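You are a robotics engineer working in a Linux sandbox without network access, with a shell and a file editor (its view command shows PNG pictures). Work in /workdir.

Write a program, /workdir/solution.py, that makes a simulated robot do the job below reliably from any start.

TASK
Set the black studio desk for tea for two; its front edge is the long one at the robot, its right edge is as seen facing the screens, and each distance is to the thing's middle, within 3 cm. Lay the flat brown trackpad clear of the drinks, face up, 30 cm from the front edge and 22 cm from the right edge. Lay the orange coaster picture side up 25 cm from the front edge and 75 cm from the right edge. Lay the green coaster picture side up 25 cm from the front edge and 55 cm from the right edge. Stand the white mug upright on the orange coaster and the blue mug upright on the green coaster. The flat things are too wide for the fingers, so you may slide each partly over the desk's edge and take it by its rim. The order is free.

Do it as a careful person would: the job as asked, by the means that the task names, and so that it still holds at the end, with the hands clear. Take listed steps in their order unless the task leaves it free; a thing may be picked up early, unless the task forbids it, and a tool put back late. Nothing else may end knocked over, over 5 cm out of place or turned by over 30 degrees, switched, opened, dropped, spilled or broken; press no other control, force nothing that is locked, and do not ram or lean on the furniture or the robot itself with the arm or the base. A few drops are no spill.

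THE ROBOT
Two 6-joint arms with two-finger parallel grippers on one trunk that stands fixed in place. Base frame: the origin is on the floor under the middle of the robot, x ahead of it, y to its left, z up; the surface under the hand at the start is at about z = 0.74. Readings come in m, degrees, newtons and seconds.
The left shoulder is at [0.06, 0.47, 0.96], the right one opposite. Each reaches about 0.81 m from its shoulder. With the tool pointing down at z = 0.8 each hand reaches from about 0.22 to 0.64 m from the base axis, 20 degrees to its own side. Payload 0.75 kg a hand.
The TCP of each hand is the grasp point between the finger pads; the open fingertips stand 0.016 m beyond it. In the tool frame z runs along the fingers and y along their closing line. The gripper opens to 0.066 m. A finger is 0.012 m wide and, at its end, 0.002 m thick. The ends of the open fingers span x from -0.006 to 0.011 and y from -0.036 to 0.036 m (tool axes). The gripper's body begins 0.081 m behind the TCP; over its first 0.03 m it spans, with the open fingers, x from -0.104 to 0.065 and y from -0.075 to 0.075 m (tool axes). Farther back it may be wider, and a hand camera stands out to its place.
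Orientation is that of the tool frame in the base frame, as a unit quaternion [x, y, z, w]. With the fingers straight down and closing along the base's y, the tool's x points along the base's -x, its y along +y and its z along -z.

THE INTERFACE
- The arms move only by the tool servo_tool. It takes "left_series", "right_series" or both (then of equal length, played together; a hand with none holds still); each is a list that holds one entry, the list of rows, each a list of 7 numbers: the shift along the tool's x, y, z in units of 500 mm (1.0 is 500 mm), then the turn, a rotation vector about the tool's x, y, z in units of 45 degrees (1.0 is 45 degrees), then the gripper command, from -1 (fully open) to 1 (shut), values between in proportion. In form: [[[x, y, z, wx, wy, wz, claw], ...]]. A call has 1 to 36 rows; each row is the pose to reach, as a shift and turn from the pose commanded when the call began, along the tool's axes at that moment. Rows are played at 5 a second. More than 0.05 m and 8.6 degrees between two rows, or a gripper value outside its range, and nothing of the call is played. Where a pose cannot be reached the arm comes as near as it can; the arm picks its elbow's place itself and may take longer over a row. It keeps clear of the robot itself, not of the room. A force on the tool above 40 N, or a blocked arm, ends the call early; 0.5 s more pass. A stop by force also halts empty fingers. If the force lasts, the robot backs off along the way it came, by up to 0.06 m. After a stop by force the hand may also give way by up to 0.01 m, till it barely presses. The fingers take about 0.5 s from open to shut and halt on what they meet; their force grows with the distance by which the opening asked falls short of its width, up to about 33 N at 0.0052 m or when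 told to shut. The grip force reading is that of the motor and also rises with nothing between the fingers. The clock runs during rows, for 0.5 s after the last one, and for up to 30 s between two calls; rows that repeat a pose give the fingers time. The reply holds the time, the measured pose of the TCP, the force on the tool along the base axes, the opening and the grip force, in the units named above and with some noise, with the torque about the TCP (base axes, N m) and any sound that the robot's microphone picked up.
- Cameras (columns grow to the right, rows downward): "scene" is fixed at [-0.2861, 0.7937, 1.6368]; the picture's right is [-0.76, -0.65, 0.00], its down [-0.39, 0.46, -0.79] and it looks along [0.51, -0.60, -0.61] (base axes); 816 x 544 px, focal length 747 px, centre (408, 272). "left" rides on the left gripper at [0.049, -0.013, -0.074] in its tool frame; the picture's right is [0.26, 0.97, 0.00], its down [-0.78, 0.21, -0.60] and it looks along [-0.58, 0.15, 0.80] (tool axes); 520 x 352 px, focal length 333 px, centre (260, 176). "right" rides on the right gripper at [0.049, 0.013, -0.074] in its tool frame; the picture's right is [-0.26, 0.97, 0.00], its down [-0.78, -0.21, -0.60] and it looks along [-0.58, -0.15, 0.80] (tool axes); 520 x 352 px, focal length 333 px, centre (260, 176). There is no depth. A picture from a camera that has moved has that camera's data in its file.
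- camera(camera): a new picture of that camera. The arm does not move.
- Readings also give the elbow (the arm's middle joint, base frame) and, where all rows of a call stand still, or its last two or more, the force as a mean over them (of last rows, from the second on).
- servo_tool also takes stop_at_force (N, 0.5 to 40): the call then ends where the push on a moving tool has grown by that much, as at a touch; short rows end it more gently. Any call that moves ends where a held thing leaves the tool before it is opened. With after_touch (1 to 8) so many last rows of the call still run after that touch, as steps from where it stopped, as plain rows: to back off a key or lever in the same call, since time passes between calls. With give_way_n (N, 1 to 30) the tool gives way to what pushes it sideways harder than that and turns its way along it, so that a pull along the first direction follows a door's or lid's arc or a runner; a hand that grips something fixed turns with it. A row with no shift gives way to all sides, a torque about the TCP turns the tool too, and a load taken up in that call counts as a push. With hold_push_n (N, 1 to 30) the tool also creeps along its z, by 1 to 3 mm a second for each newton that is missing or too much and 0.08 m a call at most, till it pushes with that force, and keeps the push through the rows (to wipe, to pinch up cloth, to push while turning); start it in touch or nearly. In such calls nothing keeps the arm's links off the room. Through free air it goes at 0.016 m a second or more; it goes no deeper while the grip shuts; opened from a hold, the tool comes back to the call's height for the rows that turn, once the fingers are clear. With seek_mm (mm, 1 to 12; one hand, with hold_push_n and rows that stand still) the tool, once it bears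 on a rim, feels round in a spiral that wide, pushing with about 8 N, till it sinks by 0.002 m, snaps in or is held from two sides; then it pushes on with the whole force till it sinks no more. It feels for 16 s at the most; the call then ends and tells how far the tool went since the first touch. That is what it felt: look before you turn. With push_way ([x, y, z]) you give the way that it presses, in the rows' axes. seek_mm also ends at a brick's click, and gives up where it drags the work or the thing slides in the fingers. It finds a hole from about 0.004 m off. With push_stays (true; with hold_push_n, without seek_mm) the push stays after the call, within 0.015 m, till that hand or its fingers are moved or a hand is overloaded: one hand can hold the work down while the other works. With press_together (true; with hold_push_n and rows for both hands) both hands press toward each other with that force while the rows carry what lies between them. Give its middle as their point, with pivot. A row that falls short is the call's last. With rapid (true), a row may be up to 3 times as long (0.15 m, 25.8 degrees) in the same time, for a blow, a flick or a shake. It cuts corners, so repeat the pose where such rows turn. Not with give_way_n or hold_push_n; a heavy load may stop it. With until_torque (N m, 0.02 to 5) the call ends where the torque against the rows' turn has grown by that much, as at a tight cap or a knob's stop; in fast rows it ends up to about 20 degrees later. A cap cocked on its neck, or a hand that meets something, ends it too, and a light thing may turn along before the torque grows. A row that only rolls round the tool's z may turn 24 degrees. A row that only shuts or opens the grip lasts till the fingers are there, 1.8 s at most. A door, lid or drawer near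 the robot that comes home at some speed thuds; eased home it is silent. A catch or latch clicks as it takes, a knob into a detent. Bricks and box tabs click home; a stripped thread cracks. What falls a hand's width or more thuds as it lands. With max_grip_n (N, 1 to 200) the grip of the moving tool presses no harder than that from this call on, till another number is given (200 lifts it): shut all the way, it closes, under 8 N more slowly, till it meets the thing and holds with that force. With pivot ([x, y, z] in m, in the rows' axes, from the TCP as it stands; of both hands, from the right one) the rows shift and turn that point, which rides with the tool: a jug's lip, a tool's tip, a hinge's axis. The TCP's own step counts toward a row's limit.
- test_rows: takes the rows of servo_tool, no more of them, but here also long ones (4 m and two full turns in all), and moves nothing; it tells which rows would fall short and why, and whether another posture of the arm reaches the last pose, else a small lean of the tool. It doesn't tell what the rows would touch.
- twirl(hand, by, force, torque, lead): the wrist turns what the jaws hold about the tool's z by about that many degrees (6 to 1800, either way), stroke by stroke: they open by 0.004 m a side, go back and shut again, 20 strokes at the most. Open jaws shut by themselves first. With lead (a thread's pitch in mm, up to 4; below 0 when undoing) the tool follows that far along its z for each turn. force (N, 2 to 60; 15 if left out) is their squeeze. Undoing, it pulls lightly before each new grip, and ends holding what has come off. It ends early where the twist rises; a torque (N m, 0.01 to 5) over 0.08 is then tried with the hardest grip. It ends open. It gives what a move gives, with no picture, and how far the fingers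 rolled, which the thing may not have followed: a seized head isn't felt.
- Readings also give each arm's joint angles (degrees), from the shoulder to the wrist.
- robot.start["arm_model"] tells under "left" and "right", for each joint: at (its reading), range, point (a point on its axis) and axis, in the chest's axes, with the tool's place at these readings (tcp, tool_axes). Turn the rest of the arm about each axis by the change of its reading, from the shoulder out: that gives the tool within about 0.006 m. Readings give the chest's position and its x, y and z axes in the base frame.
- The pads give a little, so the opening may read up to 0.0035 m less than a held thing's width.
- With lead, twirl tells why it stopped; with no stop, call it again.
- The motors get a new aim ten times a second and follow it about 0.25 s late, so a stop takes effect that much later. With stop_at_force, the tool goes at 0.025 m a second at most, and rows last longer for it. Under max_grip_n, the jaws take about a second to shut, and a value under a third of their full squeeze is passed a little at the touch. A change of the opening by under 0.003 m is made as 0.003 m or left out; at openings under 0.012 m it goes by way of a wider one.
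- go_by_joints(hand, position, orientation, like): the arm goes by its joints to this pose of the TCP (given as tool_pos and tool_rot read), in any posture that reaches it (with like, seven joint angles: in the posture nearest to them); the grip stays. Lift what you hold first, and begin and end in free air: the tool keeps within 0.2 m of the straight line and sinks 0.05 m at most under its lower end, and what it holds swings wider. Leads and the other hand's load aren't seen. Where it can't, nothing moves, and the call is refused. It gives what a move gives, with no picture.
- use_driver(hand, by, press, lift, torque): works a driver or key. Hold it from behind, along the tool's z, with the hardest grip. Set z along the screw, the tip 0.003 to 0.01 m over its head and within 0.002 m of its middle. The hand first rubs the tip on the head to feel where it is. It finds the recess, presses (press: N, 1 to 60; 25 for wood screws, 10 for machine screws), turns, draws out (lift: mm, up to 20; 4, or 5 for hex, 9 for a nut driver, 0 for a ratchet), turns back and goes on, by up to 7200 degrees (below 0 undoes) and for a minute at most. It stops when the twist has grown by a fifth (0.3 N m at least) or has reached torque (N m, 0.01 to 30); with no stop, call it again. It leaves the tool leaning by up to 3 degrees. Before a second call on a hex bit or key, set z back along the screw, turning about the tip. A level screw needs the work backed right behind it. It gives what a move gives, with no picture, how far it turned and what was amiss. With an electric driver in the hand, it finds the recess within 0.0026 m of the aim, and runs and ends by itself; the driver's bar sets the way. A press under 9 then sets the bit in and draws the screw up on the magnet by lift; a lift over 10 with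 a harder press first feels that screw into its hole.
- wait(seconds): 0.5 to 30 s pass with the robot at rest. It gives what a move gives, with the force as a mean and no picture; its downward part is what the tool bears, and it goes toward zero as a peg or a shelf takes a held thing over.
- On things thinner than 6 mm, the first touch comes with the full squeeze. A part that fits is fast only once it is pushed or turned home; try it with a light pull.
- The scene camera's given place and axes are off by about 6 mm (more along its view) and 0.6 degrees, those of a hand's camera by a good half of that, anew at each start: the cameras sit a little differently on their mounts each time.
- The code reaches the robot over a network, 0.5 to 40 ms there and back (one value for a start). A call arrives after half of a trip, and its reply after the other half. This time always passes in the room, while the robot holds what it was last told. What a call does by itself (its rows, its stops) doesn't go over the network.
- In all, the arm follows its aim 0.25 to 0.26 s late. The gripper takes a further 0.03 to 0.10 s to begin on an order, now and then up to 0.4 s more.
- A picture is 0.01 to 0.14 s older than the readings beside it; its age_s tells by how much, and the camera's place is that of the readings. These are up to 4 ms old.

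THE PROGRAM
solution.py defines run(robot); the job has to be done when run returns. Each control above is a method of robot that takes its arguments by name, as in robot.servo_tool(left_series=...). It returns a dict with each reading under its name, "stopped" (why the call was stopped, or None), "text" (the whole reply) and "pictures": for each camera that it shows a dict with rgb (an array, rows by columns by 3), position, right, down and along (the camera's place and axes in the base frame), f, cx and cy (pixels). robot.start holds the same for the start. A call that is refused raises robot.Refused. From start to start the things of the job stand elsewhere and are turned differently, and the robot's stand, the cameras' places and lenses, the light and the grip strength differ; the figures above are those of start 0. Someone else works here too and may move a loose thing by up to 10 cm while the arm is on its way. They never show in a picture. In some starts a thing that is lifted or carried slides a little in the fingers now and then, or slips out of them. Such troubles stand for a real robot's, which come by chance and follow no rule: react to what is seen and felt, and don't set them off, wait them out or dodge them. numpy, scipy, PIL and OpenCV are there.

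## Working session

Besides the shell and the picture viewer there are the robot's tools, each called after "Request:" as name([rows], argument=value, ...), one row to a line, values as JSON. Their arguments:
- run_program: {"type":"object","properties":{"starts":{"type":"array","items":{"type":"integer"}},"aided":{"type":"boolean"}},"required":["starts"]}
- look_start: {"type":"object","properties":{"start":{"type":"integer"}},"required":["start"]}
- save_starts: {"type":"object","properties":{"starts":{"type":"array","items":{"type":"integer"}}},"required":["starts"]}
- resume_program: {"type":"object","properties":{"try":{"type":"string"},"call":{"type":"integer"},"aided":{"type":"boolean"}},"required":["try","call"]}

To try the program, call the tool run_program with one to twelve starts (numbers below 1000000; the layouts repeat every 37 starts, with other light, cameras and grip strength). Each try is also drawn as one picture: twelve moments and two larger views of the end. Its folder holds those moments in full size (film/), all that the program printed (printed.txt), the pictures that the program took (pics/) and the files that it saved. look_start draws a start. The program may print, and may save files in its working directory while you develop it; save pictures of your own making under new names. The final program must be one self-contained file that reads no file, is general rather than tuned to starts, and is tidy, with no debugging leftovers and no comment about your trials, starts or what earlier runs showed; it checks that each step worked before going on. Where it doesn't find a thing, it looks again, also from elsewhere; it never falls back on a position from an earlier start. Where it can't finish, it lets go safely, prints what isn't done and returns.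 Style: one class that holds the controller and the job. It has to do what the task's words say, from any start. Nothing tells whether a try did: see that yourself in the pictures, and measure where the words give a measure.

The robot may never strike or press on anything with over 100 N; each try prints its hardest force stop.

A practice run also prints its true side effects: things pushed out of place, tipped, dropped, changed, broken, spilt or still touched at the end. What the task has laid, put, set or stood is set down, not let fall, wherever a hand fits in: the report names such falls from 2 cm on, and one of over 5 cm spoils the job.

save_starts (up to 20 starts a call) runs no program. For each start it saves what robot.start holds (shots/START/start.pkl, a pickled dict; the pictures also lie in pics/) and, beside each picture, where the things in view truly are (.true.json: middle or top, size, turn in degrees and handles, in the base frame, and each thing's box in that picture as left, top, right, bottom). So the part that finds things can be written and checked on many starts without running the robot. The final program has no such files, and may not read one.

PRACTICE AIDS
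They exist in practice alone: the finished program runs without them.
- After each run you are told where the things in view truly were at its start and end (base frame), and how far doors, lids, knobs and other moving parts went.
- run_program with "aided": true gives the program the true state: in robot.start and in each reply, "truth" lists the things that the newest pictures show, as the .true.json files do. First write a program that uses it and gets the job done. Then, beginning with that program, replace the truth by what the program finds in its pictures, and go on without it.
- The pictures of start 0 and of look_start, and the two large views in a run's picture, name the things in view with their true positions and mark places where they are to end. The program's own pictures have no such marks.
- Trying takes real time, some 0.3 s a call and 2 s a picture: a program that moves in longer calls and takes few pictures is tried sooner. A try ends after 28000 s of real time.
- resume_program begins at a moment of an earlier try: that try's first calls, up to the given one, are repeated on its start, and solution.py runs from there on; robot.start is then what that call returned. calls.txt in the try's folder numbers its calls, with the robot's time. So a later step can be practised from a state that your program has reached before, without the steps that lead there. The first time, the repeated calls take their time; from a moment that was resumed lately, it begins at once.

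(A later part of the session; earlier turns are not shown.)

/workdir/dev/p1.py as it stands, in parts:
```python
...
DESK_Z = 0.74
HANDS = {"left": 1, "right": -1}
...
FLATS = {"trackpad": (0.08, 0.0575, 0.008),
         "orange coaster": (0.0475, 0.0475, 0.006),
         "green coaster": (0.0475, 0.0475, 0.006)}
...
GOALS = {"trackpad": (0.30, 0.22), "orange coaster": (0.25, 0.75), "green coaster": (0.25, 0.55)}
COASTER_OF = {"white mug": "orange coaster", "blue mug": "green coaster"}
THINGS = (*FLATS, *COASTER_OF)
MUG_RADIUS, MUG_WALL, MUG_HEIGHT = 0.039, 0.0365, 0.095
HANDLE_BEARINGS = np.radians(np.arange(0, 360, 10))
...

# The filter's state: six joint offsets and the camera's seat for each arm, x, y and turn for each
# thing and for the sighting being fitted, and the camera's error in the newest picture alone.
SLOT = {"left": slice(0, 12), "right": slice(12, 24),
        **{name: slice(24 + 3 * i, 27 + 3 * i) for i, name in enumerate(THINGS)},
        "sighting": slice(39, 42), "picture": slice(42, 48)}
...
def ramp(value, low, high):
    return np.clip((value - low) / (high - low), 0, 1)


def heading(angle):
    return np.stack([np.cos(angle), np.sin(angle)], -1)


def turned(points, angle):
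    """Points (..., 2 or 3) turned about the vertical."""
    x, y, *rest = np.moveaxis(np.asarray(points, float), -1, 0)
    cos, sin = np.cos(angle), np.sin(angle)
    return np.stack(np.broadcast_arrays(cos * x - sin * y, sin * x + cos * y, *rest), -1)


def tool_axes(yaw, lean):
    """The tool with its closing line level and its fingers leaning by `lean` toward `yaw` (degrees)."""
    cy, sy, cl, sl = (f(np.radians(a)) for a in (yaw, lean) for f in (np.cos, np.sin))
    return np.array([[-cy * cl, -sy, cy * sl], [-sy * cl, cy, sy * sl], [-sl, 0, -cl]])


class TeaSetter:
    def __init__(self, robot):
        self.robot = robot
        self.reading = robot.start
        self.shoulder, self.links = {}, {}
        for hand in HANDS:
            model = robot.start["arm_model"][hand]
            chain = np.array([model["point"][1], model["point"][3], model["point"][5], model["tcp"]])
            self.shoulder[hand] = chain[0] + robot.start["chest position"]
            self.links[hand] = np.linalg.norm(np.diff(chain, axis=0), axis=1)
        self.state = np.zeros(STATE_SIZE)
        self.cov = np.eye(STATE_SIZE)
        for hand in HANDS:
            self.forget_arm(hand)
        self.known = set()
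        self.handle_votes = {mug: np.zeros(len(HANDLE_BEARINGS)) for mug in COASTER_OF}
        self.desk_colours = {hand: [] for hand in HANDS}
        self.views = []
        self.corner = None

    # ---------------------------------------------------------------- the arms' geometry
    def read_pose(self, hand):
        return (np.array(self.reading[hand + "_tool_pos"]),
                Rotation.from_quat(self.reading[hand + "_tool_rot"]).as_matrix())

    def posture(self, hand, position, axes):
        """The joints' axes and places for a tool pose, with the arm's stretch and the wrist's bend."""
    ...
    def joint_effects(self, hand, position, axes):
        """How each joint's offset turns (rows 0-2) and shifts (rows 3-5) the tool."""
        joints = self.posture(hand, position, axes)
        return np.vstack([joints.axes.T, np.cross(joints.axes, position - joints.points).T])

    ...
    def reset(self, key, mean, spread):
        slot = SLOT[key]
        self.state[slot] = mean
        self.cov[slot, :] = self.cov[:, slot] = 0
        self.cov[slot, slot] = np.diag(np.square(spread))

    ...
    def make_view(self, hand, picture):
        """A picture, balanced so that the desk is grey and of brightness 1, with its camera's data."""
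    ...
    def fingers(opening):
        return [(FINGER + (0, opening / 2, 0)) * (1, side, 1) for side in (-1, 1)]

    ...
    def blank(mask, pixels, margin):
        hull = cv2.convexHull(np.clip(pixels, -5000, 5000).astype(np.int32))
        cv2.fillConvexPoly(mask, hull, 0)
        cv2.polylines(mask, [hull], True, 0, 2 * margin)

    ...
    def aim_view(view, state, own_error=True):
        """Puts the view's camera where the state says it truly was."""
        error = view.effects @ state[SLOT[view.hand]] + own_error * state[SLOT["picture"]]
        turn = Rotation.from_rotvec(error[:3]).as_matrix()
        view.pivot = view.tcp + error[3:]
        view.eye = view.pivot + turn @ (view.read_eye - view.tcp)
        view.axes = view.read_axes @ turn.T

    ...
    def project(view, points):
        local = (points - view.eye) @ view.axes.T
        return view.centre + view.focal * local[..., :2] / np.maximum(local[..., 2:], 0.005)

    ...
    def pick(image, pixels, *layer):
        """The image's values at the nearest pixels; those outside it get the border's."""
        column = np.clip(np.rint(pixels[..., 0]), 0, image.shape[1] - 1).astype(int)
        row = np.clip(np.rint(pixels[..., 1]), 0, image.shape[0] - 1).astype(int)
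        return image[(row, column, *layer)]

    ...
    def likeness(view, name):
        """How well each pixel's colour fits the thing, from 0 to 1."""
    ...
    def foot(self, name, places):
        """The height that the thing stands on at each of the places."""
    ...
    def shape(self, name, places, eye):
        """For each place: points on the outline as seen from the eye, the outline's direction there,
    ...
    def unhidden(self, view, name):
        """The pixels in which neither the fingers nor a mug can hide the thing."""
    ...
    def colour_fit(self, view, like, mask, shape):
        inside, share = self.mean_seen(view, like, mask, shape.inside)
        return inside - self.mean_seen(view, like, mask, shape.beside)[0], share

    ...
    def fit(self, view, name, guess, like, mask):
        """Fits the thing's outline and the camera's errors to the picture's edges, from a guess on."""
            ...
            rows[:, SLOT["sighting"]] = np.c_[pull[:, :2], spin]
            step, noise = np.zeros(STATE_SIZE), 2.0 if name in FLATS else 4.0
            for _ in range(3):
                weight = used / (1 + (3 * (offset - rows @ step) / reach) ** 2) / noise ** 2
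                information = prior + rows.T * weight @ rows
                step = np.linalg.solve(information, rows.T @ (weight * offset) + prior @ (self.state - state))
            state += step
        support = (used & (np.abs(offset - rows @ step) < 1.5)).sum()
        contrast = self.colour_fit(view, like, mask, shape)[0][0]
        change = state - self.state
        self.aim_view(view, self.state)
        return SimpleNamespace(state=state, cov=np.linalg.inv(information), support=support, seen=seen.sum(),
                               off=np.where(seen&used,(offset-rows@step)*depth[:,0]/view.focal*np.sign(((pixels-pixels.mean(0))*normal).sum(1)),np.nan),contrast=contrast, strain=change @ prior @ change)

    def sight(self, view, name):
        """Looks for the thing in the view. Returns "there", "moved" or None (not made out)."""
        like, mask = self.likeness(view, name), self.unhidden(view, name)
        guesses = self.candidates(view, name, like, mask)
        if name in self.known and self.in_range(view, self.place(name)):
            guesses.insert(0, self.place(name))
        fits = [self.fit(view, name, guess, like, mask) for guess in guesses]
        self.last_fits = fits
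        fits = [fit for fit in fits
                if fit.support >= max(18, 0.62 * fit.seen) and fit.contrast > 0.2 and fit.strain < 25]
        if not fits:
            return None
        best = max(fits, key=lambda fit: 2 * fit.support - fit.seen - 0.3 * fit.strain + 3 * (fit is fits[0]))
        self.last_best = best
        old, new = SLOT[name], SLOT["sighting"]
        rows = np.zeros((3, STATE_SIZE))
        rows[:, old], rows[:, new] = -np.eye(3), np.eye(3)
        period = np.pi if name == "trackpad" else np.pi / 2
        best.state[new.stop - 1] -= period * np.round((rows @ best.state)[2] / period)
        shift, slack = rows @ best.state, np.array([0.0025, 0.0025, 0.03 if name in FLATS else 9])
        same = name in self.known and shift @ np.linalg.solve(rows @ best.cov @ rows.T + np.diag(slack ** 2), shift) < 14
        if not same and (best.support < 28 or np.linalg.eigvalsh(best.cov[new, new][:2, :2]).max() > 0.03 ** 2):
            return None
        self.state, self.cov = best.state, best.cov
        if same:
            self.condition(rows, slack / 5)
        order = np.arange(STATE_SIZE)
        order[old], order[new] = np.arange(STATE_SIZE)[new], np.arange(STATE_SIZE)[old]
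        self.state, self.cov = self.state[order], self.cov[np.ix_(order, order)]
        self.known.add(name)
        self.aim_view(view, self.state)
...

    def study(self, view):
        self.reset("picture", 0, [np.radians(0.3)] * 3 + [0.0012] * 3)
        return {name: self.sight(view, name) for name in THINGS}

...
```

```bash
cd /workdir; python3 - <<'E'
s=open('dev/p1.py').read()
# ---- constants
s=s.replace("""# The filter's state:""","""# The underside of the gripper's body and its camera.
BODY = np.array([(x, y, -0.081) for x in np.linspace(-0.104, 0.065, 7) for y in np.linspace(-0.075, 0.075, 6)]
                + [(0.065, y, -0.06) for y in (-0.035, 0, 0.035)])
WIDE, PINCH, PRESS = 0.066, 0.043, 0.033
PINCH_DEPTH = 0.024
HOVER, CARRY_LIFT = 0.028, 0.02
TRAVEL_Z, VIEW_Z = 0.905, 0.94

# Where the studio's gear stands: from and to the front edge, from and to the right edge, top.
GEAR = {"computer": (0.42, 0.75, 0.14, 0.40, 0.86), "drive": (0.49, 0.75, 0.14, 0.40, 0.98),
        "keyboard": (0.415, 0.75, 0.38, 0.82, 0.765), "mixer": (0.425, 0.75, 0.82, 1.3, 0.855),
        "faders": (0.47, 0.75, 0.82, 1.3, 0.92), "controller": (0.0, 0.14, 0.865, 1.17, 0.795),
        "microphone boom": (-0.05, 0.75, -0.2, 0.09, 1.5)}
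PLATFORM_FRONT, PLATFORM_TOP = 0.185, 0.85

# A tool pose is x, y, z, yaw and lean.
PARKED = {"left": (0.28, 0.38, 1.0, 0, 0), "right": (0.25, -0.33, 1.0, 0, 0)}
SURVEY = {"right": [(0.28, -0.22, 1.0, 0, -15), (0.33, -0.22, 0.98, 70, -5), (0.33, -0.2, 1.0, -90, 0)],
          "left": [(0.36, 0.36, 1.02, 0, -5), (0.32, 0.24, 1.0, -90, -5), (0.28, 0.1, 1.0, 0, -15)]}

# The filter's state:""")
s=s.replace("""        self.views = []
        self.corner = None
""","""        self.desk_views = []
        self.corner = None
        self.tries = dict.fromkeys(THINGS, 0)
        self.unconfirmed = set()
        self.commanded_axes = {hand: self.read_pose(hand)[1] for hand in HANDS}
        self.opening = dict.fromkeys(HANDS, WIDE)
        self.camera_seat = {}
        for hand in HANDS:
            position, axes = self.read_pose(hand)
            self.camera_seat[hand] = (robot.start["pictures"][hand]["position"] - position) @ axes
""")
s=s.replace("off=np.where(seen&used,(offset-rows@step)*depth[:,0]/view.focal*np.sign(((pixels-pixels.mean(0))*normal).sum(1)),np.nan),","")
s=s.replace("""        contrast = self.colour_fit(view, like, mask, shape)[0][0]
""","""        contrast, share = np.ravel(self.colour_fit(view, like, mask, shape))
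""").replace("contrast=contrast, strain=","contrast=contrast, share=share, strain=")
i=s.index("    def study(self"); s=s[:i]
s+='''    def study(self, hand, picture):
        """Takes in what the picture tells. Returns the view, with what was made out of each thing."""
        view = self.make_view(hand, picture)
        self.reset("picture", 0, [np.radians(0.3)] * 3 + [0.0012] * 3)
        view.verdicts = {name: self.sight(view, name) for name in reversed(THINGS)}
        view.bare = self.unhidden(view, "floor")
        for flat in self.known & set(FLATS):
            self.blank(view.bare, self.project(view, self.shape(flat, self.place(flat)[None], view.eye).rim[0]), 5)
        return view

    def look(self, hand, pose=None):
        if pose is not None:
            self.travel(hand, pose)
        return self.study(hand, self.robot.camera(camera=hand)["pictures"][hand])

    def viewpoints(self, target, name=None, hand=None):
        """Poses from which to see the target, the handiest first and each unlike those before."""
        options = []
        others = {thing: self.place(thing) for thing in self.known - {name}}
        mugs = np.array([others[mug][:2] for mug in COASTER_OF if mug in others and COASTER_OF[mug] != name])
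        blocks = self.blocks(others)
        for side in HANDS:
            bearing = self.bearing(side, target)
            for yaw in bearing + np.arange(-90, 91, 15):
                for lean in (-15, -5, 5, 15, 25):
                    axes = tool_axes(yaw, lean)
                    seat = axes @ self.camera_seat[side]
                    ray = axes @ (0.005, 0, 0) - seat
                    eye = target + ray * (VIEW_Z + seat[2] - target[2]) / ray[2]
                    pose = np.r_[eye - seat, yaw, lean]
                    cost = self.strain(side, pose) + abs(lean + 5) / 20 + abs(yaw) / 90 + 2 * (hand not in (None, side))
                    if cost < np.inf and pose[0] > 0.23 and self.gap(self.hand_points(pose, WIDE), blocks) > 0.03:
                        near = target[:2] + 0.25 * (eye - target)[:2]
                        hidden = len(mugs) and np.linalg.norm(mugs - near, axis=1).min() < 0.1
                        options.append((cost + 3 * hidden, side, pose))
        chosen = []
        for _, side, pose in sorted(options, key=lambda option: option[0]):
            if all(side != other or abs(pose[3] - taken[3]) > 40 for other, taken in chosen):
                chosen.append((side, pose))
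        return chosen

    def find(self, name, hand=None):
        """Looks at the thing where it was last, from several sides if need be, then all over the desk."""
        if name in self.known:
            target = np.r_[self.place(name)[:2], DESK_Z + MUG_HEIGHT / 2 * (name in COASTER_OF)]
            for side, pose in self.viewpoints(target, name, hand)[:3]:
                verdict = self.look(side, pose).verdicts[name]
                if verdict:
                    return verdict
            self.known.remove(name)
            spots = sorted(self.spots(0.15), key=lambda spot: np.linalg.norm(spot - target[:2]))
        else:
            spots = self.spots(0.15)
        for spot in spots:
            for side, pose in self.viewpoints(np.r_[spot, DESK_Z + 0.02])[:1]:
                if self.look(side, pose).verdicts[name]:
                    return "moved"
        return None

    # ---------------------------------------------------------------- the desk

    def edge_scores(self, view, axis, lines, along):
        """How much each line (x or y constant, by `axis`) in the desk's plane looks like the desk's edge."""
        self.aim_view(view, self.state, own_error=False)
        points = np.full((len(lines), len(along), 3), DESK_Z)
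        points[..., axis], points[..., 1 - axis] = lines[:, None], along
        pixels = self.project(view, points).astype(np.float32)
        seen = self.pick(view.bare, pixels).astype(np.float32)
        strip, floor = (cv2.blur(cv2.remap(image, pixels, None, cv2.INTER_LINEAR), (3, 1))
                        for image in (view.image, self.likeness(view, "floor")))
        slope = ramp(np.sqrt(np.square(np.gradient(strip, axis=0)).mean(-1)), 0.03, 0.2)
        floor_beyond = cv2.filter2D(floor * seen, -1, np.repeat(np.float32([0.1, 0, -0.1]), [10, 1, 10])[:, None])
        return ((slope - 0.2 + floor_beyond) * seen).sum(1)

    def locate_desk(self):
        """Finds the desk's front right corner in the survey's views. Returns how clearly."""
        corner, margins = [], []
        for axis, lines in enumerate((np.arange(0.17, 0.45, 0.002), np.arange(-0.85, -0.35, 0.002))):
            along = corner[0] + np.arange(0.02, 0.33, 0.004) if axis else np.arange(-0.48, 0.3, 0.004)
            scores = sum(self.edge_scores(view, axis, lines, along) for view in self.desk_views)
            scores = np.convolve(scores, (0.1, 0.2, 0.4, 0.2, 0.1), "same")
            corner.append(lines[scores.argmax()])
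            margins.append(scores.max() - max(scores[np.abs(lines - corner[-1]) > 0.022].max(), 0))
        self.corner = np.array(corner)
        return min(margins)

    def survey(self):
        """Looks over the desk with both hands. Returns whether its edges were made out."""
        self.desk_views += [self.study(hand, self.robot.start["pictures"][hand]) for hand in HANDS]
        for hand in ("left", "right"):
            self.desk_views += [self.look(hand, pose) for pose in SURVEY[hand]]
        for front, right, yaw in ((0.16, 0.3, -90), (0.08, 0.28, -55), (0.2, 0.28, -70), (0.05, 0.3, -90)):
            spot = self.corner + (front, right) if self.locate_desk() > 8 else (0.28 + front, right - 0.55)
            self.desk_views.append(self.look("right", (*spot, 0.97, yaw, -12)))
            if self.locate_desk() > 45:
                return True
        return self.locate_desk() > 20

    def spots(self, spacing):
        """A grid over the free part of the desk."""
        return [self.corner + (front, right)
                for right in np.arange(0.19, 1.12, spacing) for front in np.arange(0.36, 0.05, -spacing)[::-1]]

    # ---------------------------------------------------------------- planning

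    def bearing(self, hand, spot):
        x, y = spot[:2] - self.shoulder[hand][:2]
        return np.degrees(np.arctan2(y, x))

    def strain(self, hand, pose):
        """A cost for how near the pose is to the arm's limits; infinite beyond them."""
        joints = self.posture(hand, pose[:3], tool_axes(*pose[3:]))
        if not (0.26 < joints.stretch < 0.58 and 15 < joints.bend < 112):
            return np.inf
        return 1.5 * ramp(joints.stretch, 0.545, 0.58) ** 2 + ramp(joints.bend, 28, 15) + ramp(joints.bend, 100, 112)

    def hand_points(self, pose, opening):
        corners = np.vstack(self.fingers(opening))
        return np.vstack([corners, (corners + np.roll(corners, 4, 0)) / 2, BODY]) @ tool_axes(*pose[3:]).T + pose[:3]

    def handle_bearings(self, mug):
        votes = self.handle_votes[mug]
        return HANDLE_BEARINGS[votes >= votes.max() - 1]

    def handle_blocks(self, mug, spot):
        return [(*(spot[:2] + 0.062 * way), 0, 0, 0, 0.015, DESK_Z + MUG_HEIGHT)
                for way in heading(self.handle_bearings(mug))]

    def blocks(self, places, handles=True):
        """What is in the way, as rounded boxes: x, y, turn, half length, half width, rounding, top."""
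        boxes = [(PLATFORM_FRONT - 0.5, 0, 0, 0.5, 1, 0, PLATFORM_TOP)]
        for near, far, right, left, top in GEAR.values():
            middle = self.corner + ((near + far) / 2, (right + left) / 2)
            boxes.append((*middle, 0, (far - near) / 2, (left - right) / 2, 0, top))
        for name, place in places.items():
            if name in FLATS:
                boxes.append((*place, *FLATS[name][:2], 0, DESK_Z + FLATS[name][2]))
            else:
                boxes.append((*place[:2], 0, 0, 0, MUG_RADIUS, DESK_Z + MUG_HEIGHT + 0.006))
                boxes += self.handle_blocks(name, place) * handles
        return np.array(boxes)

    @staticmethod
    def gap(points, boxes):
        """The least distance from the points to the boxes; below zero inside one."""
        beyond = np.abs(turned(points[:, None, :2] - boxes[:, :2], -boxes[:, 2])) - boxes[:, 3:5]
        aside = np.linalg.norm(np.maximum(beyond, 0), axis=-1) + np.minimum(beyond.max(-1), 0) - boxes[:, 5]
        return np.maximum(aside, points[:, None, 2] - boxes[:, 6]).min()

    def way_is_free(self, name, goal, places):
        """Whether the thing itself can go straight to the goal."""
        start = places[name]
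        others = {thing: place for thing, place in places.items() if thing != name}
        if name in FLATS:
            outline = self.shape(name, start[None], None).rim[0] * (1, 1, 0) + (0, 0, DESK_Z - 0.05)
            on_way = at_goal = self.blocks(others, handles=False)
        else:
            rim = np.vstack([MUG_RADIUS * heading(HANDLE_BEARINGS), 0.077 * heading(self.handle_bearings(name))])
            outline = np.c_[start[:2] + rim, np.full(len(rim), DESK_Z - 0.05)]
            outline[len(HANDLE_BEARINGS):, 2] = DESK_Z + 0.025
            on_way = self.blocks({thing: place for thing, place in others.items() if thing in COASTER_OF})
            at_goal = self.blocks({thing: place for thing, place in others.items()
                                   if thing != COASTER_OF[name] or np.linalg.norm(place[:2] - goal) > 0.02})
        shift = np.r_[goal - start[:2], 0]
        gaps = [self.gap(outline + part * shift, on_way) for part in np.linspace(0, 1, 12)]
        return (gaps[0] > -0.012 and min(gaps) > min(0.008, gaps[0] - 0.002)
                and self.gap(outline + shift, at_goal) > 0.006)

    def grip_pose(self, plan, spot, part=0.0):
        """The tool's pose while it has the thing at the spot, with that part of the way behind it."""
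        lean = plan.leans[0] + part * (plan.leans[1] - plan.leans[0])
        if plan.name in FLATS:
            height = DESK_Z + FLATS[plan.name][2]
            touch = (np.clip(0.0025 + lean / 600, -0.006, 0.011), 0, 0.016)
        else:
            height = self.foot(plan.name, spot) + MUG_HEIGHT - PINCH_DEPTH / 2
            touch = (0.0025, 0, 0.016 - PINCH_DEPTH / 2 / np.cos(np.radians(lean)))
        return np.r_[np.r_[spot[:2] + plan.offset, height] - tool_axes(plan.yaw, lean) @ touch, plan.yaw, lean]

    def grips(self, name, start, goal):
        """The ways to take the thing that an arm reaches at both ends, each with a first cost."""
        for hand in HANDS:
            bearing = (self.bearing(hand, start) + self.bearing(hand, goal)) / 2
            for yaw in bearing + np.arange(-90, 91, 15):
                if name in FLATS:
                    inward = -heading(np.radians(bearing))
                    offsets = [0 * inward, 0.02 * inward]
                else:
                    offsets = [side * MUG_WALL * heading(np.radians(yaw + 90)) for side in (-1, 1)]
                for offset in offsets:
                    plan = SimpleNamespace(name=name, goal=goal, hand=hand, yaw=yaw, offset=offset)
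                    costs = {}
                    for lean in range(0, 56, 5):
                        plan.leans = (lean, lean)
                        ends = [self.grip_pose(plan, spot) for spot in (start, goal)]
                        costs[lean] = [(lean / 30) ** 2 + max(self.strain(hand, pose), self.strain(hand, above(pose)))
                                       for pose in ends]
                    if name in FLATS:
                        best = [min(costs, key=lambda lean: costs[lean][end]) for end in (0, 1)]
                        choices = {tuple(best), (best[0], min(best[1] + 10, 55))}
                    else:
                        choices = {(lean, lean) for lean in sorted(costs, key=lambda lean: sum(costs[lean]))[:3]}
                    for leans in choices:
                        cost = (costs[leans[0]][0] + costs[leans[1]][1] + abs(yaw - bearing) / 120
                                + 25 * np.linalg.norm(offset) * (name in FLATS))
                        if cost < np.inf:
                            yield SimpleNamespace(**{**vars(plan), "leans": leans, "cost": cost})

    def plan(self, name, goal, places):
        """The best way to take the thing straight to the goal, or None."""
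        if not self.way_is_free(name, goal, places):
            return None
        start = places[name][:2]
        blocks = self.blocks({mug: place for mug, place in places.items() if mug != name and mug in COASTER_OF})
        best = None
        for plan in sorted(self.grips(name, start, goal), key=lambda plan: plan.cost):
            if best and plan.cost > best.cost:
                break
            poses = [self.grip_pose(plan, start + part * (goal - start), part) for part in np.linspace(0, 1, 6)]
            points = [self.hand_points(pose, PRESS if name in FLATS else PINCH) for pose in poses]
            gap = self.gap(np.vstack([*points, self.hand_points(poses[0], WIDE) + (0, 0, HOVER)]), blocks)
            if name in FLATS:
                gap = min(gap, np.vstack([p[-len(BODY):] for p in points])[:, 2].min() - DESK_Z - 0.008)
                tips = points[0][points[0][:, 2] < DESK_Z + 0.016]
                gap = min(gap, tips[:, 0].min() - self.corner[0] + 0.002)
            else:
                own = np.array([(*start, 0, 0, 0, MUG_RADIUS, self.foot(name, start) + MUG_HEIGHT)])
                gap = min(gap, self.gap(points[0][-len(BODY):], own),
                          self.gap(points[0], np.array(self.handle_blocks(name, start))))
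            plan.cost += 3 * ramp(gap, 0.03, 0.008) ** 2
            plan.gap = gap
            if gap > 0.008 and max(self.strain(plan.hand, pose) for pose in poses) < np.inf:
                best = plan if best is None or plan.cost < best.cost else best
        return best

    def detour(self, name, places):
        """A move of some thing, the named one included, after which the named one can go to its goal."""
        goal = self.goal(name)
        movers = sorted(places, key=lambda thing: (self.is_done(thing), thing not in COASTER_OF, thing != name))
        for later in ((), COASTER_OF):
            for mover in movers:
                rest = {thing: place for thing, place in places.items()
                        if thing == name or (thing != mover and thing not in later)}
                if mover != name and not self.plan(name, goal, rest):
                    continue
                taken = np.array([self.goal(flat) for flat in FLATS if flat != mover])
                spots = [spot for spot in self.spots(0.04) if np.linalg.norm(taken - spot, axis=1).min() > 0.13]
                for spot in sorted(spots, key=lambda spot: np.linalg.norm(spot - places[mover][:2]))[:40]:
                    after = {**rest, mover: np.r_[spot, places[mover][2]]}
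                    if self.way_is_free(mover, spot, places) and self.plan(name, goal, after):
                        plan = self.plan(mover, spot, places)
                        if plan:
                            return plan
        return None

    # ---------------------------------------------------------------- moving

    def tool_error(self, hand, position, axes):
        error = self.joint_effects(hand, position, axes) @ self.state[SLOT[hand]][:6]
        return Rotation.from_rotvec(error[:3]).as_matrix(), error[3:]

    def pose(self, hand):
        """Where the tool truly is, turned as it was last told."""
        position, axes = self.read_pose(hand)
        turn, shift = self.tool_error(hand, position, axes)
        axes = turn @ self.commanded_axes[hand]
        return np.r_[position + shift, np.degrees(np.arctan2([-axes[0, 1], -axes[2, 0]], [axes[1, 1], -axes[2, 2]]))]

    def move(self, hand, pose=None, opening=None, step=0.035, hold=1, push=None):
        """Shifts the command by what the tool still lacks to the pose, and so never drives it too far.
        With `push` the tool finds its own height, bearing down with that force. Returns whether the
        move ran through without a stop."""
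        start = self.pose(hand)
        change = np.zeros(5) if pose is None else pose - start
        count = int(max(np.linalg.norm(change[:3]) / step, np.abs(change[3:]).sum() / 6)) + 1
        path = [(self.read_pose(hand)[0], self.commanded_axes[hand])]
        for part in np.arange(1, count + 1) / count * (pose is not None):
            if not part:
                break
            true = start + part * change
            turn, shift = self.tool_error(hand, true[:3], tool_axes(*true[3:]))
            position, axes = path[-1]
            swing = Rotation.from_matrix(axes.T @ turn.T @ tool_axes(*true[3:])).as_rotvec()
            pieces = int(max(np.linalg.norm(swing) / np.radians(8), np.linalg.norm(true[:3] - shift - position) / 0.045)) + 1
            path += [(position + k * (true[:3] - shift - position), axes @ Rotation.from_rotvec(k * swing).as_matrix())
                     for k in np.arange(1, pieces + 1) / pieces]
        path += [path[-1]] * hold
        self.opening[hand] = self.opening[hand] if opening is None else opening
        for first in range(0, len(path) - 1, 36):
            (origin, frame), *part = path[first:first + 37]
            rows = [[*(position - origin) @ frame / 0.5,
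                     *Rotation.from_matrix(frame.T @ axes).as_rotvec() / np.radians(45),
                     1 - 2 * self.opening[hand] / WIDE] for position, axes in part]
            options = {"hold_push_n": push, "push_way": (-frame[2]).tolist()} if push else {}
            self.reading = self.robot.servo_tool(**{hand + "_series": [np.array(rows).tolist()]}, **options)
            axes = self.read_pose(hand)[1]
            astray = Rotation.from_matrix(axes.T @ part[-1][1]).magnitude() > np.radians(6)
            self.commanded_axes[hand] = axes if self.reading["stopped"] or astray else part[-1][1]
            if self.reading["stopped"]:
                return False
        return True

    def reach(self, hand, pose, within=0.004, step=0.035, rounds=4):
        """Moves to the pose, making up for the soft joints. Returns whether the tool got there."""
        for _ in range(rounds):
            if not self.move(hand, pose, step=step):
                return False
            if np.linalg.norm(self.pose(hand)[:3] - pose[:3]) < within:
                break
        return np.linalg.norm(self.pose(hand)[:3] - pose[:3]) < within + 0.008

    def rise(self, hand):
        """Takes the hand straight up over the mugs' height and opens it."""
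        clear = above(self.pose(hand))
        for _ in range(4):
            if self.pose(hand)[2] > TRAVEL_Z - 0.012:
                break
            self.move(hand, clear + (0, 0, 0.01, 0, 0), step=0.025)
        if self.opening[hand] != WIDE:
            self.move(hand, opening=WIDE, hold=2)

    def travel(self, hand, pose, alone=False):
        """Takes the empty hand to a pose above the things, with the other hand parked."""
        other = "left" if hand == "right" else "right"
        if not alone and np.linalg.norm(self.pose(other)[:3] - PARKED[other][:3]) > 0.05:
            self.travel(other, PARKED[other], alone=True)
        for _ in range(3):
            self.rise(hand)
            if self.reach(hand, np.array(pose, float), within=0.025, rounds=2):
                return True
        return False

    # ---------------------------------------------------------------- handling the things

    def approach(self, plan, height):
        """Brings the open fingers to that height over the grip and checks that the thing is still there."""
        name, hand = plan.name, plan.hand
        hover = self.grip_pose(plan, self.place(name)) + (0, 0, height, 0, 0)
        if not (self.travel(hand, above(hover)) and self.reach(hand, hover, within=0.01, rounds=2)):
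            return False
        verdict = self.look(hand).verdicts[name]
        if verdict == "there" or (verdict is None and name in self.unconfirmed):
            self.unconfirmed.discard(name)
            return True
        self.unconfirmed |= {name} if verdict is None else set()
        return False

    def expect(self, plan, start):
        """Notes where the thing should now be, going by the hand's way since `start`."""
        place = self.place(plan.name)
        place[:2] += self.pose(plan.hand)[:2] - start[:2]
        self.reset(plan.name, place, (0.01, 0.01, 0.2))
        if plan.name in COASTER_OF:
            self.handle_votes[plan.name] *= 0.3

    def slide(self, plan):
        """Presses the flat thing with two fingertips and slides it to the plan's goal."""
        name, hand = plan.name, plan.hand
        if not self.approach(plan, HOVER):
            return
        self.tries[name] += 1
        push = min(8 + 3 * (name == "trackpad") + 2 * (self.tries[name] - 1), 16)
        self.move(hand, opening=PRESS, hold=2)
        grip = self.grip_pose(plan, self.place(name))
        if not (self.reach(hand, grip + (0, 0, 0.008, 0, 0), within=0.006, step=0.012, rounds=2)
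                and self.move(hand, hold=10, push=push)):
            return
        start = self.pose(hand)
        end = self.grip_pose(plan, plan.goal, 1) + (start - grip) * (1, 1, 1, 0, 0)
        for _ in range(4):
            if not self.move(hand, end, step=0.01, hold=2, push=push):
                break
            end[2] = self.pose(hand)[2]
            if np.linalg.norm(self.pose(hand)[:2] - end[:2]) < 0.004:
                break
        self.expect(plan, start)

    def holds(self, hand):
        return 0.0015 < self.reading[hand + "_grip_width"] < 0.013

    def carry(self, plan):
        """Pinches the mug's wall, carries it low over the desk and sets it down at the plan's goal."""
        name, hand = plan.name, plan.hand
        if not self.approach(plan, PINCH_DEPTH + HOVER):
            return
        self.tries[name] += 1
        self.move(hand, opening=PINCH, hold=1)
        grip = self.grip_pose(plan, self.place(name))
        if not self.reach(hand, grip, step=0.012):
            return
        self.move(hand, opening=0, hold=4)
        start = self.pose(hand)
        if self.holds(hand):
            self.bring(plan, grip, start)
        if self.holds(hand):
            self.move(hand, hold=12, push=4)
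        self.expect(plan, start)
        if self.reading[hand + "_grip_width"] > 0.0015:
            self.move(hand, opening=PINCH, hold=3)

    def bring(self, plan, grip, start):
        """Takes the held mug to just over the goal, in short legs that keep its height. Ends at a stop or slip."""
        hand = plan.hand
        along = heading(np.radians(plan.yaw))
        end = self.grip_pose(plan, plan.goal)
        end[:2] += along * (along @ (start - grip)[:2])
        end[2] += start[2] - grip[2]
        lifted = np.r_[start[:2], max(start[2], end[2] - 0.006) + CARRY_LIFT, end[3:]]
        if not self.reach(hand, lifted, within=0.007, step=0.012, rounds=5):
            return
        over = np.r_[end[:2], lifted[2:]]
        legs = int(np.linalg.norm(over[:2] - lifted[:2]) / 0.04) + 1
        for part in np.arange(1, legs + 1) / legs:
            if not (self.holds(hand) and self.move(hand, lifted + part * (over - lifted), step=0.01, hold=0)):
                return
        if self.holds(hand):
            self.reach(hand, end + (0, 0, 0.004, 0, 0), within=0.003, step=0.008)

    # ---------------------------------------------------------------- the job

    def goal(self, name):
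        return self.place(COASTER_OF[name])[:2] if name in COASTER_OF else self.corner + GOALS[name]

    def miss(self, name):
        if not {name, COASTER_OF.get(name, name)} <= self.known:
            return np.inf
        return np.linalg.norm(self.place(name)[:2] - self.goal(name))

    def is_done(self, name):
        """Near enough, by a measure that eases with each try and for a coaster that bears its mug."""
        loaded = any(coaster == name and self.miss(mug) < 0.03 for mug, coaster in COASTER_OF.items())
        return self.miss(name) < (0.02 if loaded else min(0.008 + 0.003 * self.tries[name], 0.02))

    def open_jobs(self):
        """What can be done next: coasters, then mugs whose coaster is in place, then the trackpad."""
        order = (*COASTER_OF.values(), *COASTER_OF, "trackpad")
        return [name for name in order if name in self.known and not self.is_done(name) and self.tries[name] < 7
                and (name in FLATS or self.is_done(COASTER_OF[name]))]

    def next_plan(self):
        self.locate_desk()
        places = {name: self.place(name) for name in self.known}
        for name in self.open_jobs():
            plan = self.plan(name, self.goal(name), places) or self.detour(name, places)
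            if plan:
                return plan
        return None

    def set_the_desk(self):
        for name in THINGS:
            if name not in self.known:
                self.find(name)
        checked, in_view = False, None
        for _ in range(60):
            plan = self.next_plan()
            if plan is None and checked:
                return
            if plan is None:
                for name in ("trackpad", "blue mug", "green coaster", "orange coaster", "white mug"):
                    self.find(name)
                checked, in_view = True, None
            elif in_view != plan.name:
                self.find(plan.name, plan.hand)
                in_view = plan.name
            else:
                (self.slide if plan.name in FLATS else self.carry)(plan)
                self.rise(plan.hand)
                self.find(plan.name, plan.hand)
                checked = False

    def withdraw(self):
        """Sets down what a hand still holds and parks both hands."""
        for hand in HANDS:
            if self.opening[hand] == 0 and self.holds(hand):
                self.move(hand, hold=15, push=4)
                self.move(hand, opening=PINCH, hold=3)
            self.rise(hand)
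        for hand in HANDS:
            self.travel(hand, PARKED[hand], alone=True)

    def run(self):
        try:
            if not self.survey():
                print("Not done: the desk's edges were not found, so nothing was moved.")
                return
            self.set_the_desk()
        except self.robot.Refused as refusal:
            print("The robot refused a call:", refusal)
        finally:
            self.withdraw()
        for name in THINGS:
            miss = self.miss(name) if self.corner is not None else np.inf
            if miss == np.inf:
                print(f"Not done: the {name}, as it or its place was not found.")
            else:
                print(f"{'Done' if miss < 0.025 else 'Not done'}: the {name} is {miss * 100:.1f} cm from its place.")


def run(robot):
    TeaSetter(robot).run()
'''
s=s.replace('''class TeaSetter:''','''def above(pose):
    """The tool pose raised to the height at which the hand passes over the mugs."""
    return np.r_[pose[:2], max(pose[2], TRAVEL_Z), pose[3:]]


class TeaSetter:''')
s=s.replace("""        fits = [fit for fit in fits
                if fit.support >= max(18, 0.62 * fit.seen) and fit.contrast > 0.2 and fit.strain < 25]""",
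"""        fits = [fit for fit in fits if fit.support >= max(14, 0.62 * fit.seen) and fit.strain < 25
                and (fit.contrast > 0.2 or fit.share < 0.15)]""")
s=s.replace("""        if not same and (best.support < 28 or np.linalg.eigvalsh(best.cov[new, new][:2, :2]).max() > 0.03 ** 2):
            return None""","""        if not same and (best.support < max(28, 0.75 * best.seen) or best.contrast < 0.3
                         or np.linalg.eigvalsh(best.cov[new, new][:2, :2]).max() > 0.03 ** 2):
            return None""")
open('dev/main.py','w').write(s)
E
cat > dev/tp.py <<'E'
import sys,pickle,json,time,numpy as np
sys.path.insert(0,'dev')
from types import SimpleNamespace
import main as S
np.set_printoptions(suppress=True,linewidth=200,precision=3)
def layout(s):
    T=[]
    for c in('scene','left','right'): T+=json.load(open(f'shots/{s}/pics/000_{c}.true.json'))['things']
    d=[t for t in T if 'desk' in t['name']][0]['top']; corner=np.array([d[0]-.355,d[1]-.64]); out={}
    for t in T:
        if t['name'] in('trackpad','printed coaster','mug'):
            c=np.array(t['centre'][:2]);a=np.radians(t['yaw']);v=c[1]-corner[1]
            if t['name']=='mug': out['white mug' if v>.65 else 'blue mug']=np.r_[c-.019*S.heading(a),a]
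            elif t['name']=='trackpad': out['trackpad']=np.r_[c,a]
            else: out['orange coaster' if v>.63 else 'green coaster']=np.r_[c,a]
    return corner,out
def sim(s,edit=None):
    st=pickle.load(open(f'shots/{s}/start.pkl','rb')); corner,T=layout(s)
    c=S.TeaSetter(SimpleNamespace(start=st)); c.corner=corner; c.locate_desk=lambda:99
    if edit: edit(c,T)
    for n,p in T.items():
        c.reset(n,p,[.001]*3); c.known.add(n)
        if n in S.COASTER_OF: c.handle_votes[n]=-np.abs((S.HANDLE_BEARINGS-p[2]+np.pi)%(2*np.pi)-np.pi)*4
    out=[]
    for k in range(12):
        p=c.next_plan()
        if not p: break
        vp=c.viewpoints(np.r_[c.place(p.name)[:2],.76],p.name,p.hand)
        aside=np.linalg.norm(p.goal-c.goal(p.name))>.001
        out.append(f"{p.name[0]}{'*' if aside else ''}{p.hand[0].upper()} {p.yaw:.0f} {p.leans[0]}/{p.leans[1]} g{p.gap*1e3:.0f} c{p.cost:.1f}"+('' if vp and vp[0][0]==p.hand else ' v!'))
        c.state[S.SLOT[p.name]][:2]=p.goal
    return out,[n for n in T if not c.is_done(n)],len(T)
if __name__=='__main__':
    for s in range(37):
        t=time.time(); out,left,n=sim(s); print(s,' | '.join(out),left or '',n if n<5 else '','%.0fs'%(time.time()-t))
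E
python3 dev/tp.py
```

```text
0 oL -27 0/0 g31 c0.1 | gL -55 10/30 g27 c1.5 | wL -81 0/0 g26 c0.6 | bR 43 25/25 g24 c3.0 | tR 87 0/0 g39 c0.5   2s
1 oL -39 0/0 g53 c0.0 | gL -54 5/30 g37 c1.3 | wL -14 0/0 g22 c0.4 | bR 38 30/30 g23 c2.4 | tR 84 0/0 g35 c0.5   2s
2 oL -37 0/0 g52 c0.0 | gR 37 0/30 g37 c1.4 | wL -18 0/0 g28 c0.0 | bR 24 25/25 g16 c3.4 | tR 88 0/0 g42 c0.5   2s
3 oL -37 0/10 g44 c0.2 | gL -50 10/35 g29 c2.1 | wL -59 5/5 g27 c0.5 | bR 9 35/35 g9 c6.8 | tR 8 0/20 g36 c0.6   2s
4 oL -36 0/0 g57 c0.0 | gL -22 0/25 g24 c1.2 | wL -75 0/0 g26 c0.6 | bR 59 40/40 g15 c6.1 | tR 89 0/0 g44 c0.5   2s
5 oL -38 0/0 g48 c0.0 | gL -53 15/30 g37 c1.5 | wL -50 0/0 g27 c0.3 | bR 10 25/25 g16 c3.6 | tR 85 0/0 g36 c0.5   2s
6 oL -39 0/0 g49 c0.0 | gL -54 10/30 g25 c1.5 | wL -20 5/5 g28 c0.1 | bR 29 25/25 g31 c2.2 | tR 85 0/0 g36 c0.5   2s
7 oL -36 0/10 g44 c0.2 | gR 31 15/35 g25 c2.6 | wL -0 15/15 g24 c0.9 | bR 53 35/35 g22 c4.1 | tR 8 0/20 g36 c0.6   2s
8 oL -31 0/5 g39 c0.0 | gL -44 15/30 g37 c1.5 | wL 14 0/0 g27 c0.3 | b*R 34 35/35 g14 c4.7 | bR 25 45/45 g9 c9.7 | tR -0 0/15 g33 c0.5   3s
9 oL -39 0/10 g33 c0.2 | gL -50 15/35 g29 c2.4 | wL -60 20/20 g25 c1.6 | bR 37 35/35 g31 c3.7 | tR 6 0/20 g37 c0.6   2s
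10 oL -36 0/0 g35 c0.0 | gL -51 0/25 g42 c0.7 | wL 17 0/0 g27 c0.3 | bR 58 35/35 g8 c6.9 | tR 91 0/0 g44 c0.5   2s
11 oL -38 0/0 g54 c0.0 | gL -53 15/30 g37 c1.5 | wL -20 0/0 g27 c0.1 | bR 56 30/30 g23 c2.5 | tR 88 0/0 g32 c0.5   2s
12 oL -12 0/0 g33 c0.2 | gL -54 5/30 g33 c1.3 | wL -22 0/0 g28 c0.0 | bR 72 25/25 g18 c3.1 | tR 86 0/0 g37 c0.5   2s
13 oL -60 0/10 g26 c0.3 | gR 52 0/25 g30 c0.7 | wL -28 5/5 g26 c0.1 | bR 21 20/20 g29 c1.0 | tR 92 0/0 g42 c0.6   2s
14 oL -39 0/0 g50 c0.0 | gL -54 5/30 g36 c1.3 | wL -20 0/0 g27 c0.1 | bR 24 25/25 g30 c2.1 | tR 85 0/0 g36 c0.5   2s
15 oL -79 0/0 g37 c0.4 | gL -49 0/25 g44 c0.7 | wL -20 0/0 g22 c0.4 | bR 27 35/35 g10 c6.2 | tR 90 0/0 g45 c0.5   2s
16 oL 29 0/20 g24 c1.3 | gR 6 0/35 g29 c1.7 | wL -90 0/0 g27 c0.6 | bR 22 20/20 g21 c1.5 | tR 79 0/0 g26 c0.6   2s
17 oL 37 0/20 g25 c1.3 | gL -50 5/35 g29 c2.1 | wL 39 0/0 g28 c0.5 | bR 22 35/35 g30 c3.7 | tR 6 0/20 g38 c0.6   2s
18 oL -40 0/20 g51 c0.4 | gR 32 0/30 g31 c1.4 | wL -23 15/15 g31 c0.5 | bR 47 30/30 g23 c3.0 | tR 17 0/20 g26 c0.5   2s
19 oL -20 0/10 g24 c0.5 | gL -48 15/35 g29 c2.3 | wL -22 10/10 g31 c0.2 | bR 68 35/35 g28 c3.8 | tR 8 0/20 g35 c0.6   2s
20 oL -48 0/15 g45 c0.3 | gR 19 0/15 g27 c0.6 | wL 20 5/5 g27 c0.6 | bR 106 5/5 g25 c0.9 | tR 86 0/0 g37 c0.6   2s
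21 oL -43 0/10 g50 c0.1 | gR 47 10/25 g37 c0.8 | wL -22 5/5 g23 c0.4 | bR 35 20/20 g29 c1.0 | tR 82 0/0 g31 c0.5   2s
22 oL -44 0/10 g45 c0.1 | gL -56 10/35 g29 c2.3 | wL -25 20/20 g23 c1.2 | bR 9 20/20 g25 c1.3 | tR 82 0/0 g30 c0.5   2s
23 oL -26 0/20 g21 c1.0 | gR 17 0/35 g18 c2.6 | wL 4 15/15 g26 c1.1 | bR 50 25/25 g18 c3.2 | tR 16 0/20 g27 c0.5   2s
24 oL 36 0/10 g13 c2.5 | gL -52 15/30 g33 c1.5 | wL -25 0/0 g22 c0.4 | bR 13 25/25 g30 c2.3 | tR 86 0/0 g36 c0.5   2s
25 oL -39 0/20 g50 c0.4 | gR 2 0/35 g21 c2.8 | wL -6 10/10 g24 c0.8 | bR 48 30/30 g23 c3.0 | tR 16 0/20 g28 c0.5   2s
26 oL -59 0/10 g32 c0.2 | gR 21 0/25 g32 c1.0 | wL -30 5/5 g21 c0.6 | bR 79 20/20 g23 c1.6 | tR 81 0/0 g30 c0.5   2s
27 oL -44 0/10 g63 c0.1 | gR 48 5/25 g30 c0.7 | wL -9 5/5 g29 c0.2 | bR 36 20/20 g30 c1.0 | tR 83 0/0 g32 c0.5   2s
28 oL 10 0/15 g18 c1.5 | gL -50 10/35 g29 c2.1 | wL 8 5/5 g25 c0.4 | bR 53 35/35 g8 c6.7 | tR 4 0/20 g40 c0.6   2s
29 oL -42 0/20 g31 c0.4 | gR 47 0/30 g27 c1.3 | wL -97 10/10 g27 c1.2 | bR 33 30/30 g32 c2.1 | tR 16 0/20 g27 c0.5   2s
30 oL -36 0/0 g31 c0.0 | gL -22 0/25 g24 c1.2 | wL -16 0/0 g27 c0.1 | bR 72 35/35 g27 c4.0 | tR 87 0/0 g39 c0.5   2s
31 oL -52 0/0 g29 c0.1 | gL -50 0/25 g44 c0.7 | wL -2 0/0 g28 c0.2 | bR 42 35/35 g8 c6.8 | tR 92 0/0 g43 c0.5   2s
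32 oL -38 0/10 g51 c0.2 | gL -48 15/35 g29 c2.3 | wL 31 0/0 g29 c0.4 | bR 52 35/35 g32 c4.0 | tR 7 0/20 g36 c0.6   2s
33 oL -34 0/0 g33 c0.0 | gL -51 0/25 g40 c0.7 | wL -2 0/0 g27 c0.2 | bR 73 35/35 g27 c4.0 | tR 88 0/0 g42 c0.5   2s
34 oL -36 0/0 g58 c0.0 | gL -52 0/25 g38 c0.7 | wL -9 0/0 g28 c0.0 | bR 26 35/35 g25 c4.3 | tR 91 0/0 g44 c0.5   2s
35 oL -33 0/5 g52 c0.0 | gL -48 5/30 g37 c1.4 | wL -57 5/5 g24 c0.9 | bR 40 45/45 g11 c8.7 | tR 1 0/15 g33 c0.5   2s
36 oL -40 0/20 g31 c0.5 | gR 47 0/30 g37 c1.3 | wL -23 15/15 g24 c0.7 | bR 18 30/30 g28 c2.2 | tR 16 0/20 g27 c0.5   2s
```

```bash
cd /workdir; cat > dev/wrap.py <<'E'


# ======== development wrapper
import pickle, sys, time
np.set_printoptions(suppress=True, linewidth=220, precision=1)
class Dev(TeaSetter):
    def __init__(s, robot):
        s.f = open('trace.txt', 'w'); s.L = []; s.T = {}; s.tc = None; s.quiet = False
        super().__init__(robot); s.tr(robot.start)
    def p(s, *a): print(*a, file=s.f, flush=True)
    def tr(s, r):
        for t in r.get('truth', []):
            if 'desk' in t['name']: s.tc = np.array([t['top'][0]-.355, t['top'][1]-.64])
        for t in r.get('truth', []):
            if t['name'] in ('trackpad', 'printed coaster', 'mug') and s.tc is not None:
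                c = np.array(t['centre'][:2]); a = np.radians(t['yaw']); v = c[1]-s.tc[1]
                if t['name'] == 'mug': n = 'white mug' if v > .66 else 'blue mug'; c = c-.019*heading(a)
                elif t['name'] == 'trackpad': n = 'trackpad'
                else: n = 'orange coaster' if v > .63 else 'green coaster'
                s.T[n] = (c, t['yaw'], t['tilt'], t['foot_top_z'][0])
    def look(s, hand, pose=None):
        if pose is not None:
            s.quiet = True; s.travel(hand, pose); s.quiet = False
        r = s.robot.camera(camera=hand); s.tr(r)
        v = s.study(hand, r['pictures'][hand]); s.L.append((f'{s.pose(hand)[3:].round()}', hand, {**{k: x for k, x in s.reading.items() if k != 'pictures'}, **r}))
        line = f'look {len(s.L)-1} t{s.reading["clock"]:.0f} {hand[0]} {(s.pose(hand)*[1e3,1e3,1e3,1,1]).round().astype(int)}'
        for n, x in v.verdicts.items():
            if x: line += f' | {n[:3]} {x[0]} {s.info[n]}' + (str(((s.place(n)[:2]-s.T[n][0])*1e3).round().astype(int)) if n in s.T else '')
            elif s.info.get(n): line += f' | ({n[:3]} {s.info[n]})'
        s.p(line); return v
    info = {}
    def fit(s, *a):
        f = super().fit(*a); s.fits.append(f); return f
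    def sight(s, view, name):
        s.fits = []; r = super().sight(view, name)
        b = max(s.fits, key=lambda f: 2*f.support-f.seen) if s.fits else None
        s.info[name] = f'{b.support}/{b.seen} c{b.contrast:.1f} s{b.strain:.0f} ' if b and (r or (b.support > 13 and name in s.known)) else ''
        return r
    cur = None
    def move(s, hand, pose=None, **k):
        ok = super().move(hand, pose, **k); R = s.reading; s.tr(R)
        if (s.cur and not s.quiet) or not ok:
            t = s.T.get(s.cur)
            s.p(f'   mv {hand[0]}', {a: b for a, b in k.items() if a in ('opening', 'push')} or '', (s.pose(hand)*[1e3,1e3,1e3,1,1]).round().astype(int), 'lack', None if pose is None else ((pose-s.pose(hand))[:3]*1e3).round().astype(int),
                'F', np.round(R[hand+'_wrist_force']).astype(int), 'w', R[hand+'_grip_width'], 'q', np.round(R[hand+'_joint angles'])[3:].astype(int), (t[0]*1e3).round().astype(int) if t else '', t[1:] if t else '', R['stopped'] or '')
        return ok
    def do(s, plan, f):
        s.p(f'PLAN {plan.name} {plan.hand} yaw {plan.yaw:.0f} leans {plan.leans} off {plan.offset*1e3} cost {plan.cost:.1f} from {s.place(plan.name)[:2]*1e3} to {plan.goal*1e3} corner {s.corner*1e3} true {s.tc}' + (f' handle {np.degrees(s.handle_bearings(plan.name))}' if plan.name in COASTER_OF else ''))
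        s.cur = plan.name; f(plan); s.rise(plan.hand); s.cur = None
    def slide(s, plan): s.do(plan, super().slide)
    def carry(s, plan): s.do(plan, super().carry)
def run(robot):
    d = Dev(robot)
    try: d.run()
    finally:
        pickle.dump(d.L, open('log.pkl', 'wb')); d.p('END', d.reading['clock'], d.corner, d.tries, time.process_time())
E
cat dev/main.py dev/wrap.py > solution.py; python3 -c "import solution"
```

```text
(no output)
```

Request:
run_program(starts=[0], aided=true)

```text
start 0: the program ran to its end; ended at 222 s after 132 calls; force stops 0; side effects: none; picture: runs/008_start0/film.png
truly, at the start (base frame, m): trackpad middle [0.307, -0.281, 0.744], turned -93.0 degrees; studio desk top top [0.605, 0.09, 0.74], turned -90.0 degrees; printed coaster middle [0.306, 0.148, 0.743], turned -136.0 degrees; printed coaster middle [0.32, -0.027, 0.743], turned 5.0 degrees; mug middle [0.583, 0.345, 0.787], turned -98.0 degrees; mug middle [0.485, -0.138, 0.787], turned -29.0 degrees; stream music knob middle [0.352, 0.36, 0.779], turned to 135.0 degrees (shut 0.0, open 270.0); stream alerts knob middle [0.302, 0.36, 0.779], turned to 135.0 degrees (shut 0.0, open 270.0); stream voice knob middle [0.352, 0.41, 0.779], turned to 0.0 degrees (shut 0.0, open 270.0); stream game knob middle [0.302, 0.41, 0.779], turned to 135.0 degrees (shut 0.0, open 270.0); space bar middle [0.69, 0.1, 0.753], slid to -0.0 (shut 0.0, open 0.003); mixer main fader middle [0.71, 0.315, 0.85], slid to -0.0 (shut 0.0, open 0.06); typing key v middle [0.711, 0.132, 0.753], slid to -0.0 (shut 0.0, open 0.002); typing key c middle [0.711, 0.154, 0.753], slid to -0.0 (shut 0.0, open 0.002); typing key b middle [0.711, 0.111, 0.753], slid to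 -0.0 (shut 0.0, open 0.002); typing key x middle [0.711, 0.175, 0.753], slid to -0.0 (shut 0.0, open 0.002)
truly, at the end (base frame, m): trackpad middle [0.548, -0.332, 0.744], turned -93.0 degrees; studio desk top top [0.605, 0.09, 0.74], turned -90.0 degrees; printed coaster middle [0.5, 0.203, 0.743], turned -136.0 degrees; printed coaster middle [0.503, 0.007, 0.743], turned 5.0 degrees; mug middle [0.495, 0.183, 0.793], turned -99.0 degrees; mug middle [0.52, 0.004, 0.793], turned -29.0 degrees; stream alerts knob middle [0.302, 0.36, 0.779], turned to 135.0 degrees (shut 0.0, open 270.0); stream game knob middle [0.302, 0.41, 0.779], turned to 135.0 degrees (shut 0.0, open 270.0); stream music knob middle [0.352, 0.36, 0.779], turned to 135.0 degrees (shut 0.0, open 270.0); stream voice knob middle [0.352, 0.41, 0.779], turned to 0.0 degrees (shut 0.0, open 270.0); stream outro button middle [0.289, 0.472, 0.773], slid to -0.0 (shut 0.0, open 0.003); stream break button middle [0.32, 0.472, 0.773], slid to -0.0 (shut 0.0, open 0.003); stream intro button middle [0.289, 0.508, 0.773], slid to -0.0 (shut 0.0, open 0.003); stream controller middle [0.322, 0.465, 0.755], turned -90.0 degrees; stream screen button middle [0.32, 0.508, 0.773], slid to -0.0 (shut 0.0, open 0.003); stream clip button middle [0.289, 0.544, 0.773], slid to -0.0 (shut 0.0, open 0.003)
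truly, parts that move: stream music knob turns from 0 (shut) to 270 (open) degrees: 135 at the start, 135 to 135 on the way, 135 at the end; stream alerts knob turns from 0 (shut) to 270 (open) degrees: 135 at the start, 135 to 135 on the way, 135 at the end; stream voice knob turns from 0 (shut) to 270 (open) degrees: 0 at the start, 0 to 0 on the way, 0 at the end; stream game knob turns from 0 (shut) to 270 (open) degrees: 135 at the start, 135 to 135 on the way, 135 at the end; space bar slides from 0 (shut) to 3 (open) mm: -0 at the start, -0 to -0 on the way, -0 at the end; mixer main fader slides from 0 (shut) to 60 (open) mm: -0 at the start, -0 to -0 on the way, -0 at the end; typing key v slides from 0 (shut) to 2 (open) mm: -0 at the start, -0 to -0 on the way, -0 at the end; typing key c slides from 0 (shut) to 2 (open) mm: -0 at the start, -0 to -0 on the way, -0 at the end
Done: the trackpad is 0.3 cm from its place.
Done: the orange coaster is 0.4 cm from its place.
Done: the green coaster is 0.9 cm from its place.
Done: the white mug is 0.2 cm from its place.
Done: the blue mug is 0.7 cm from its place.
```

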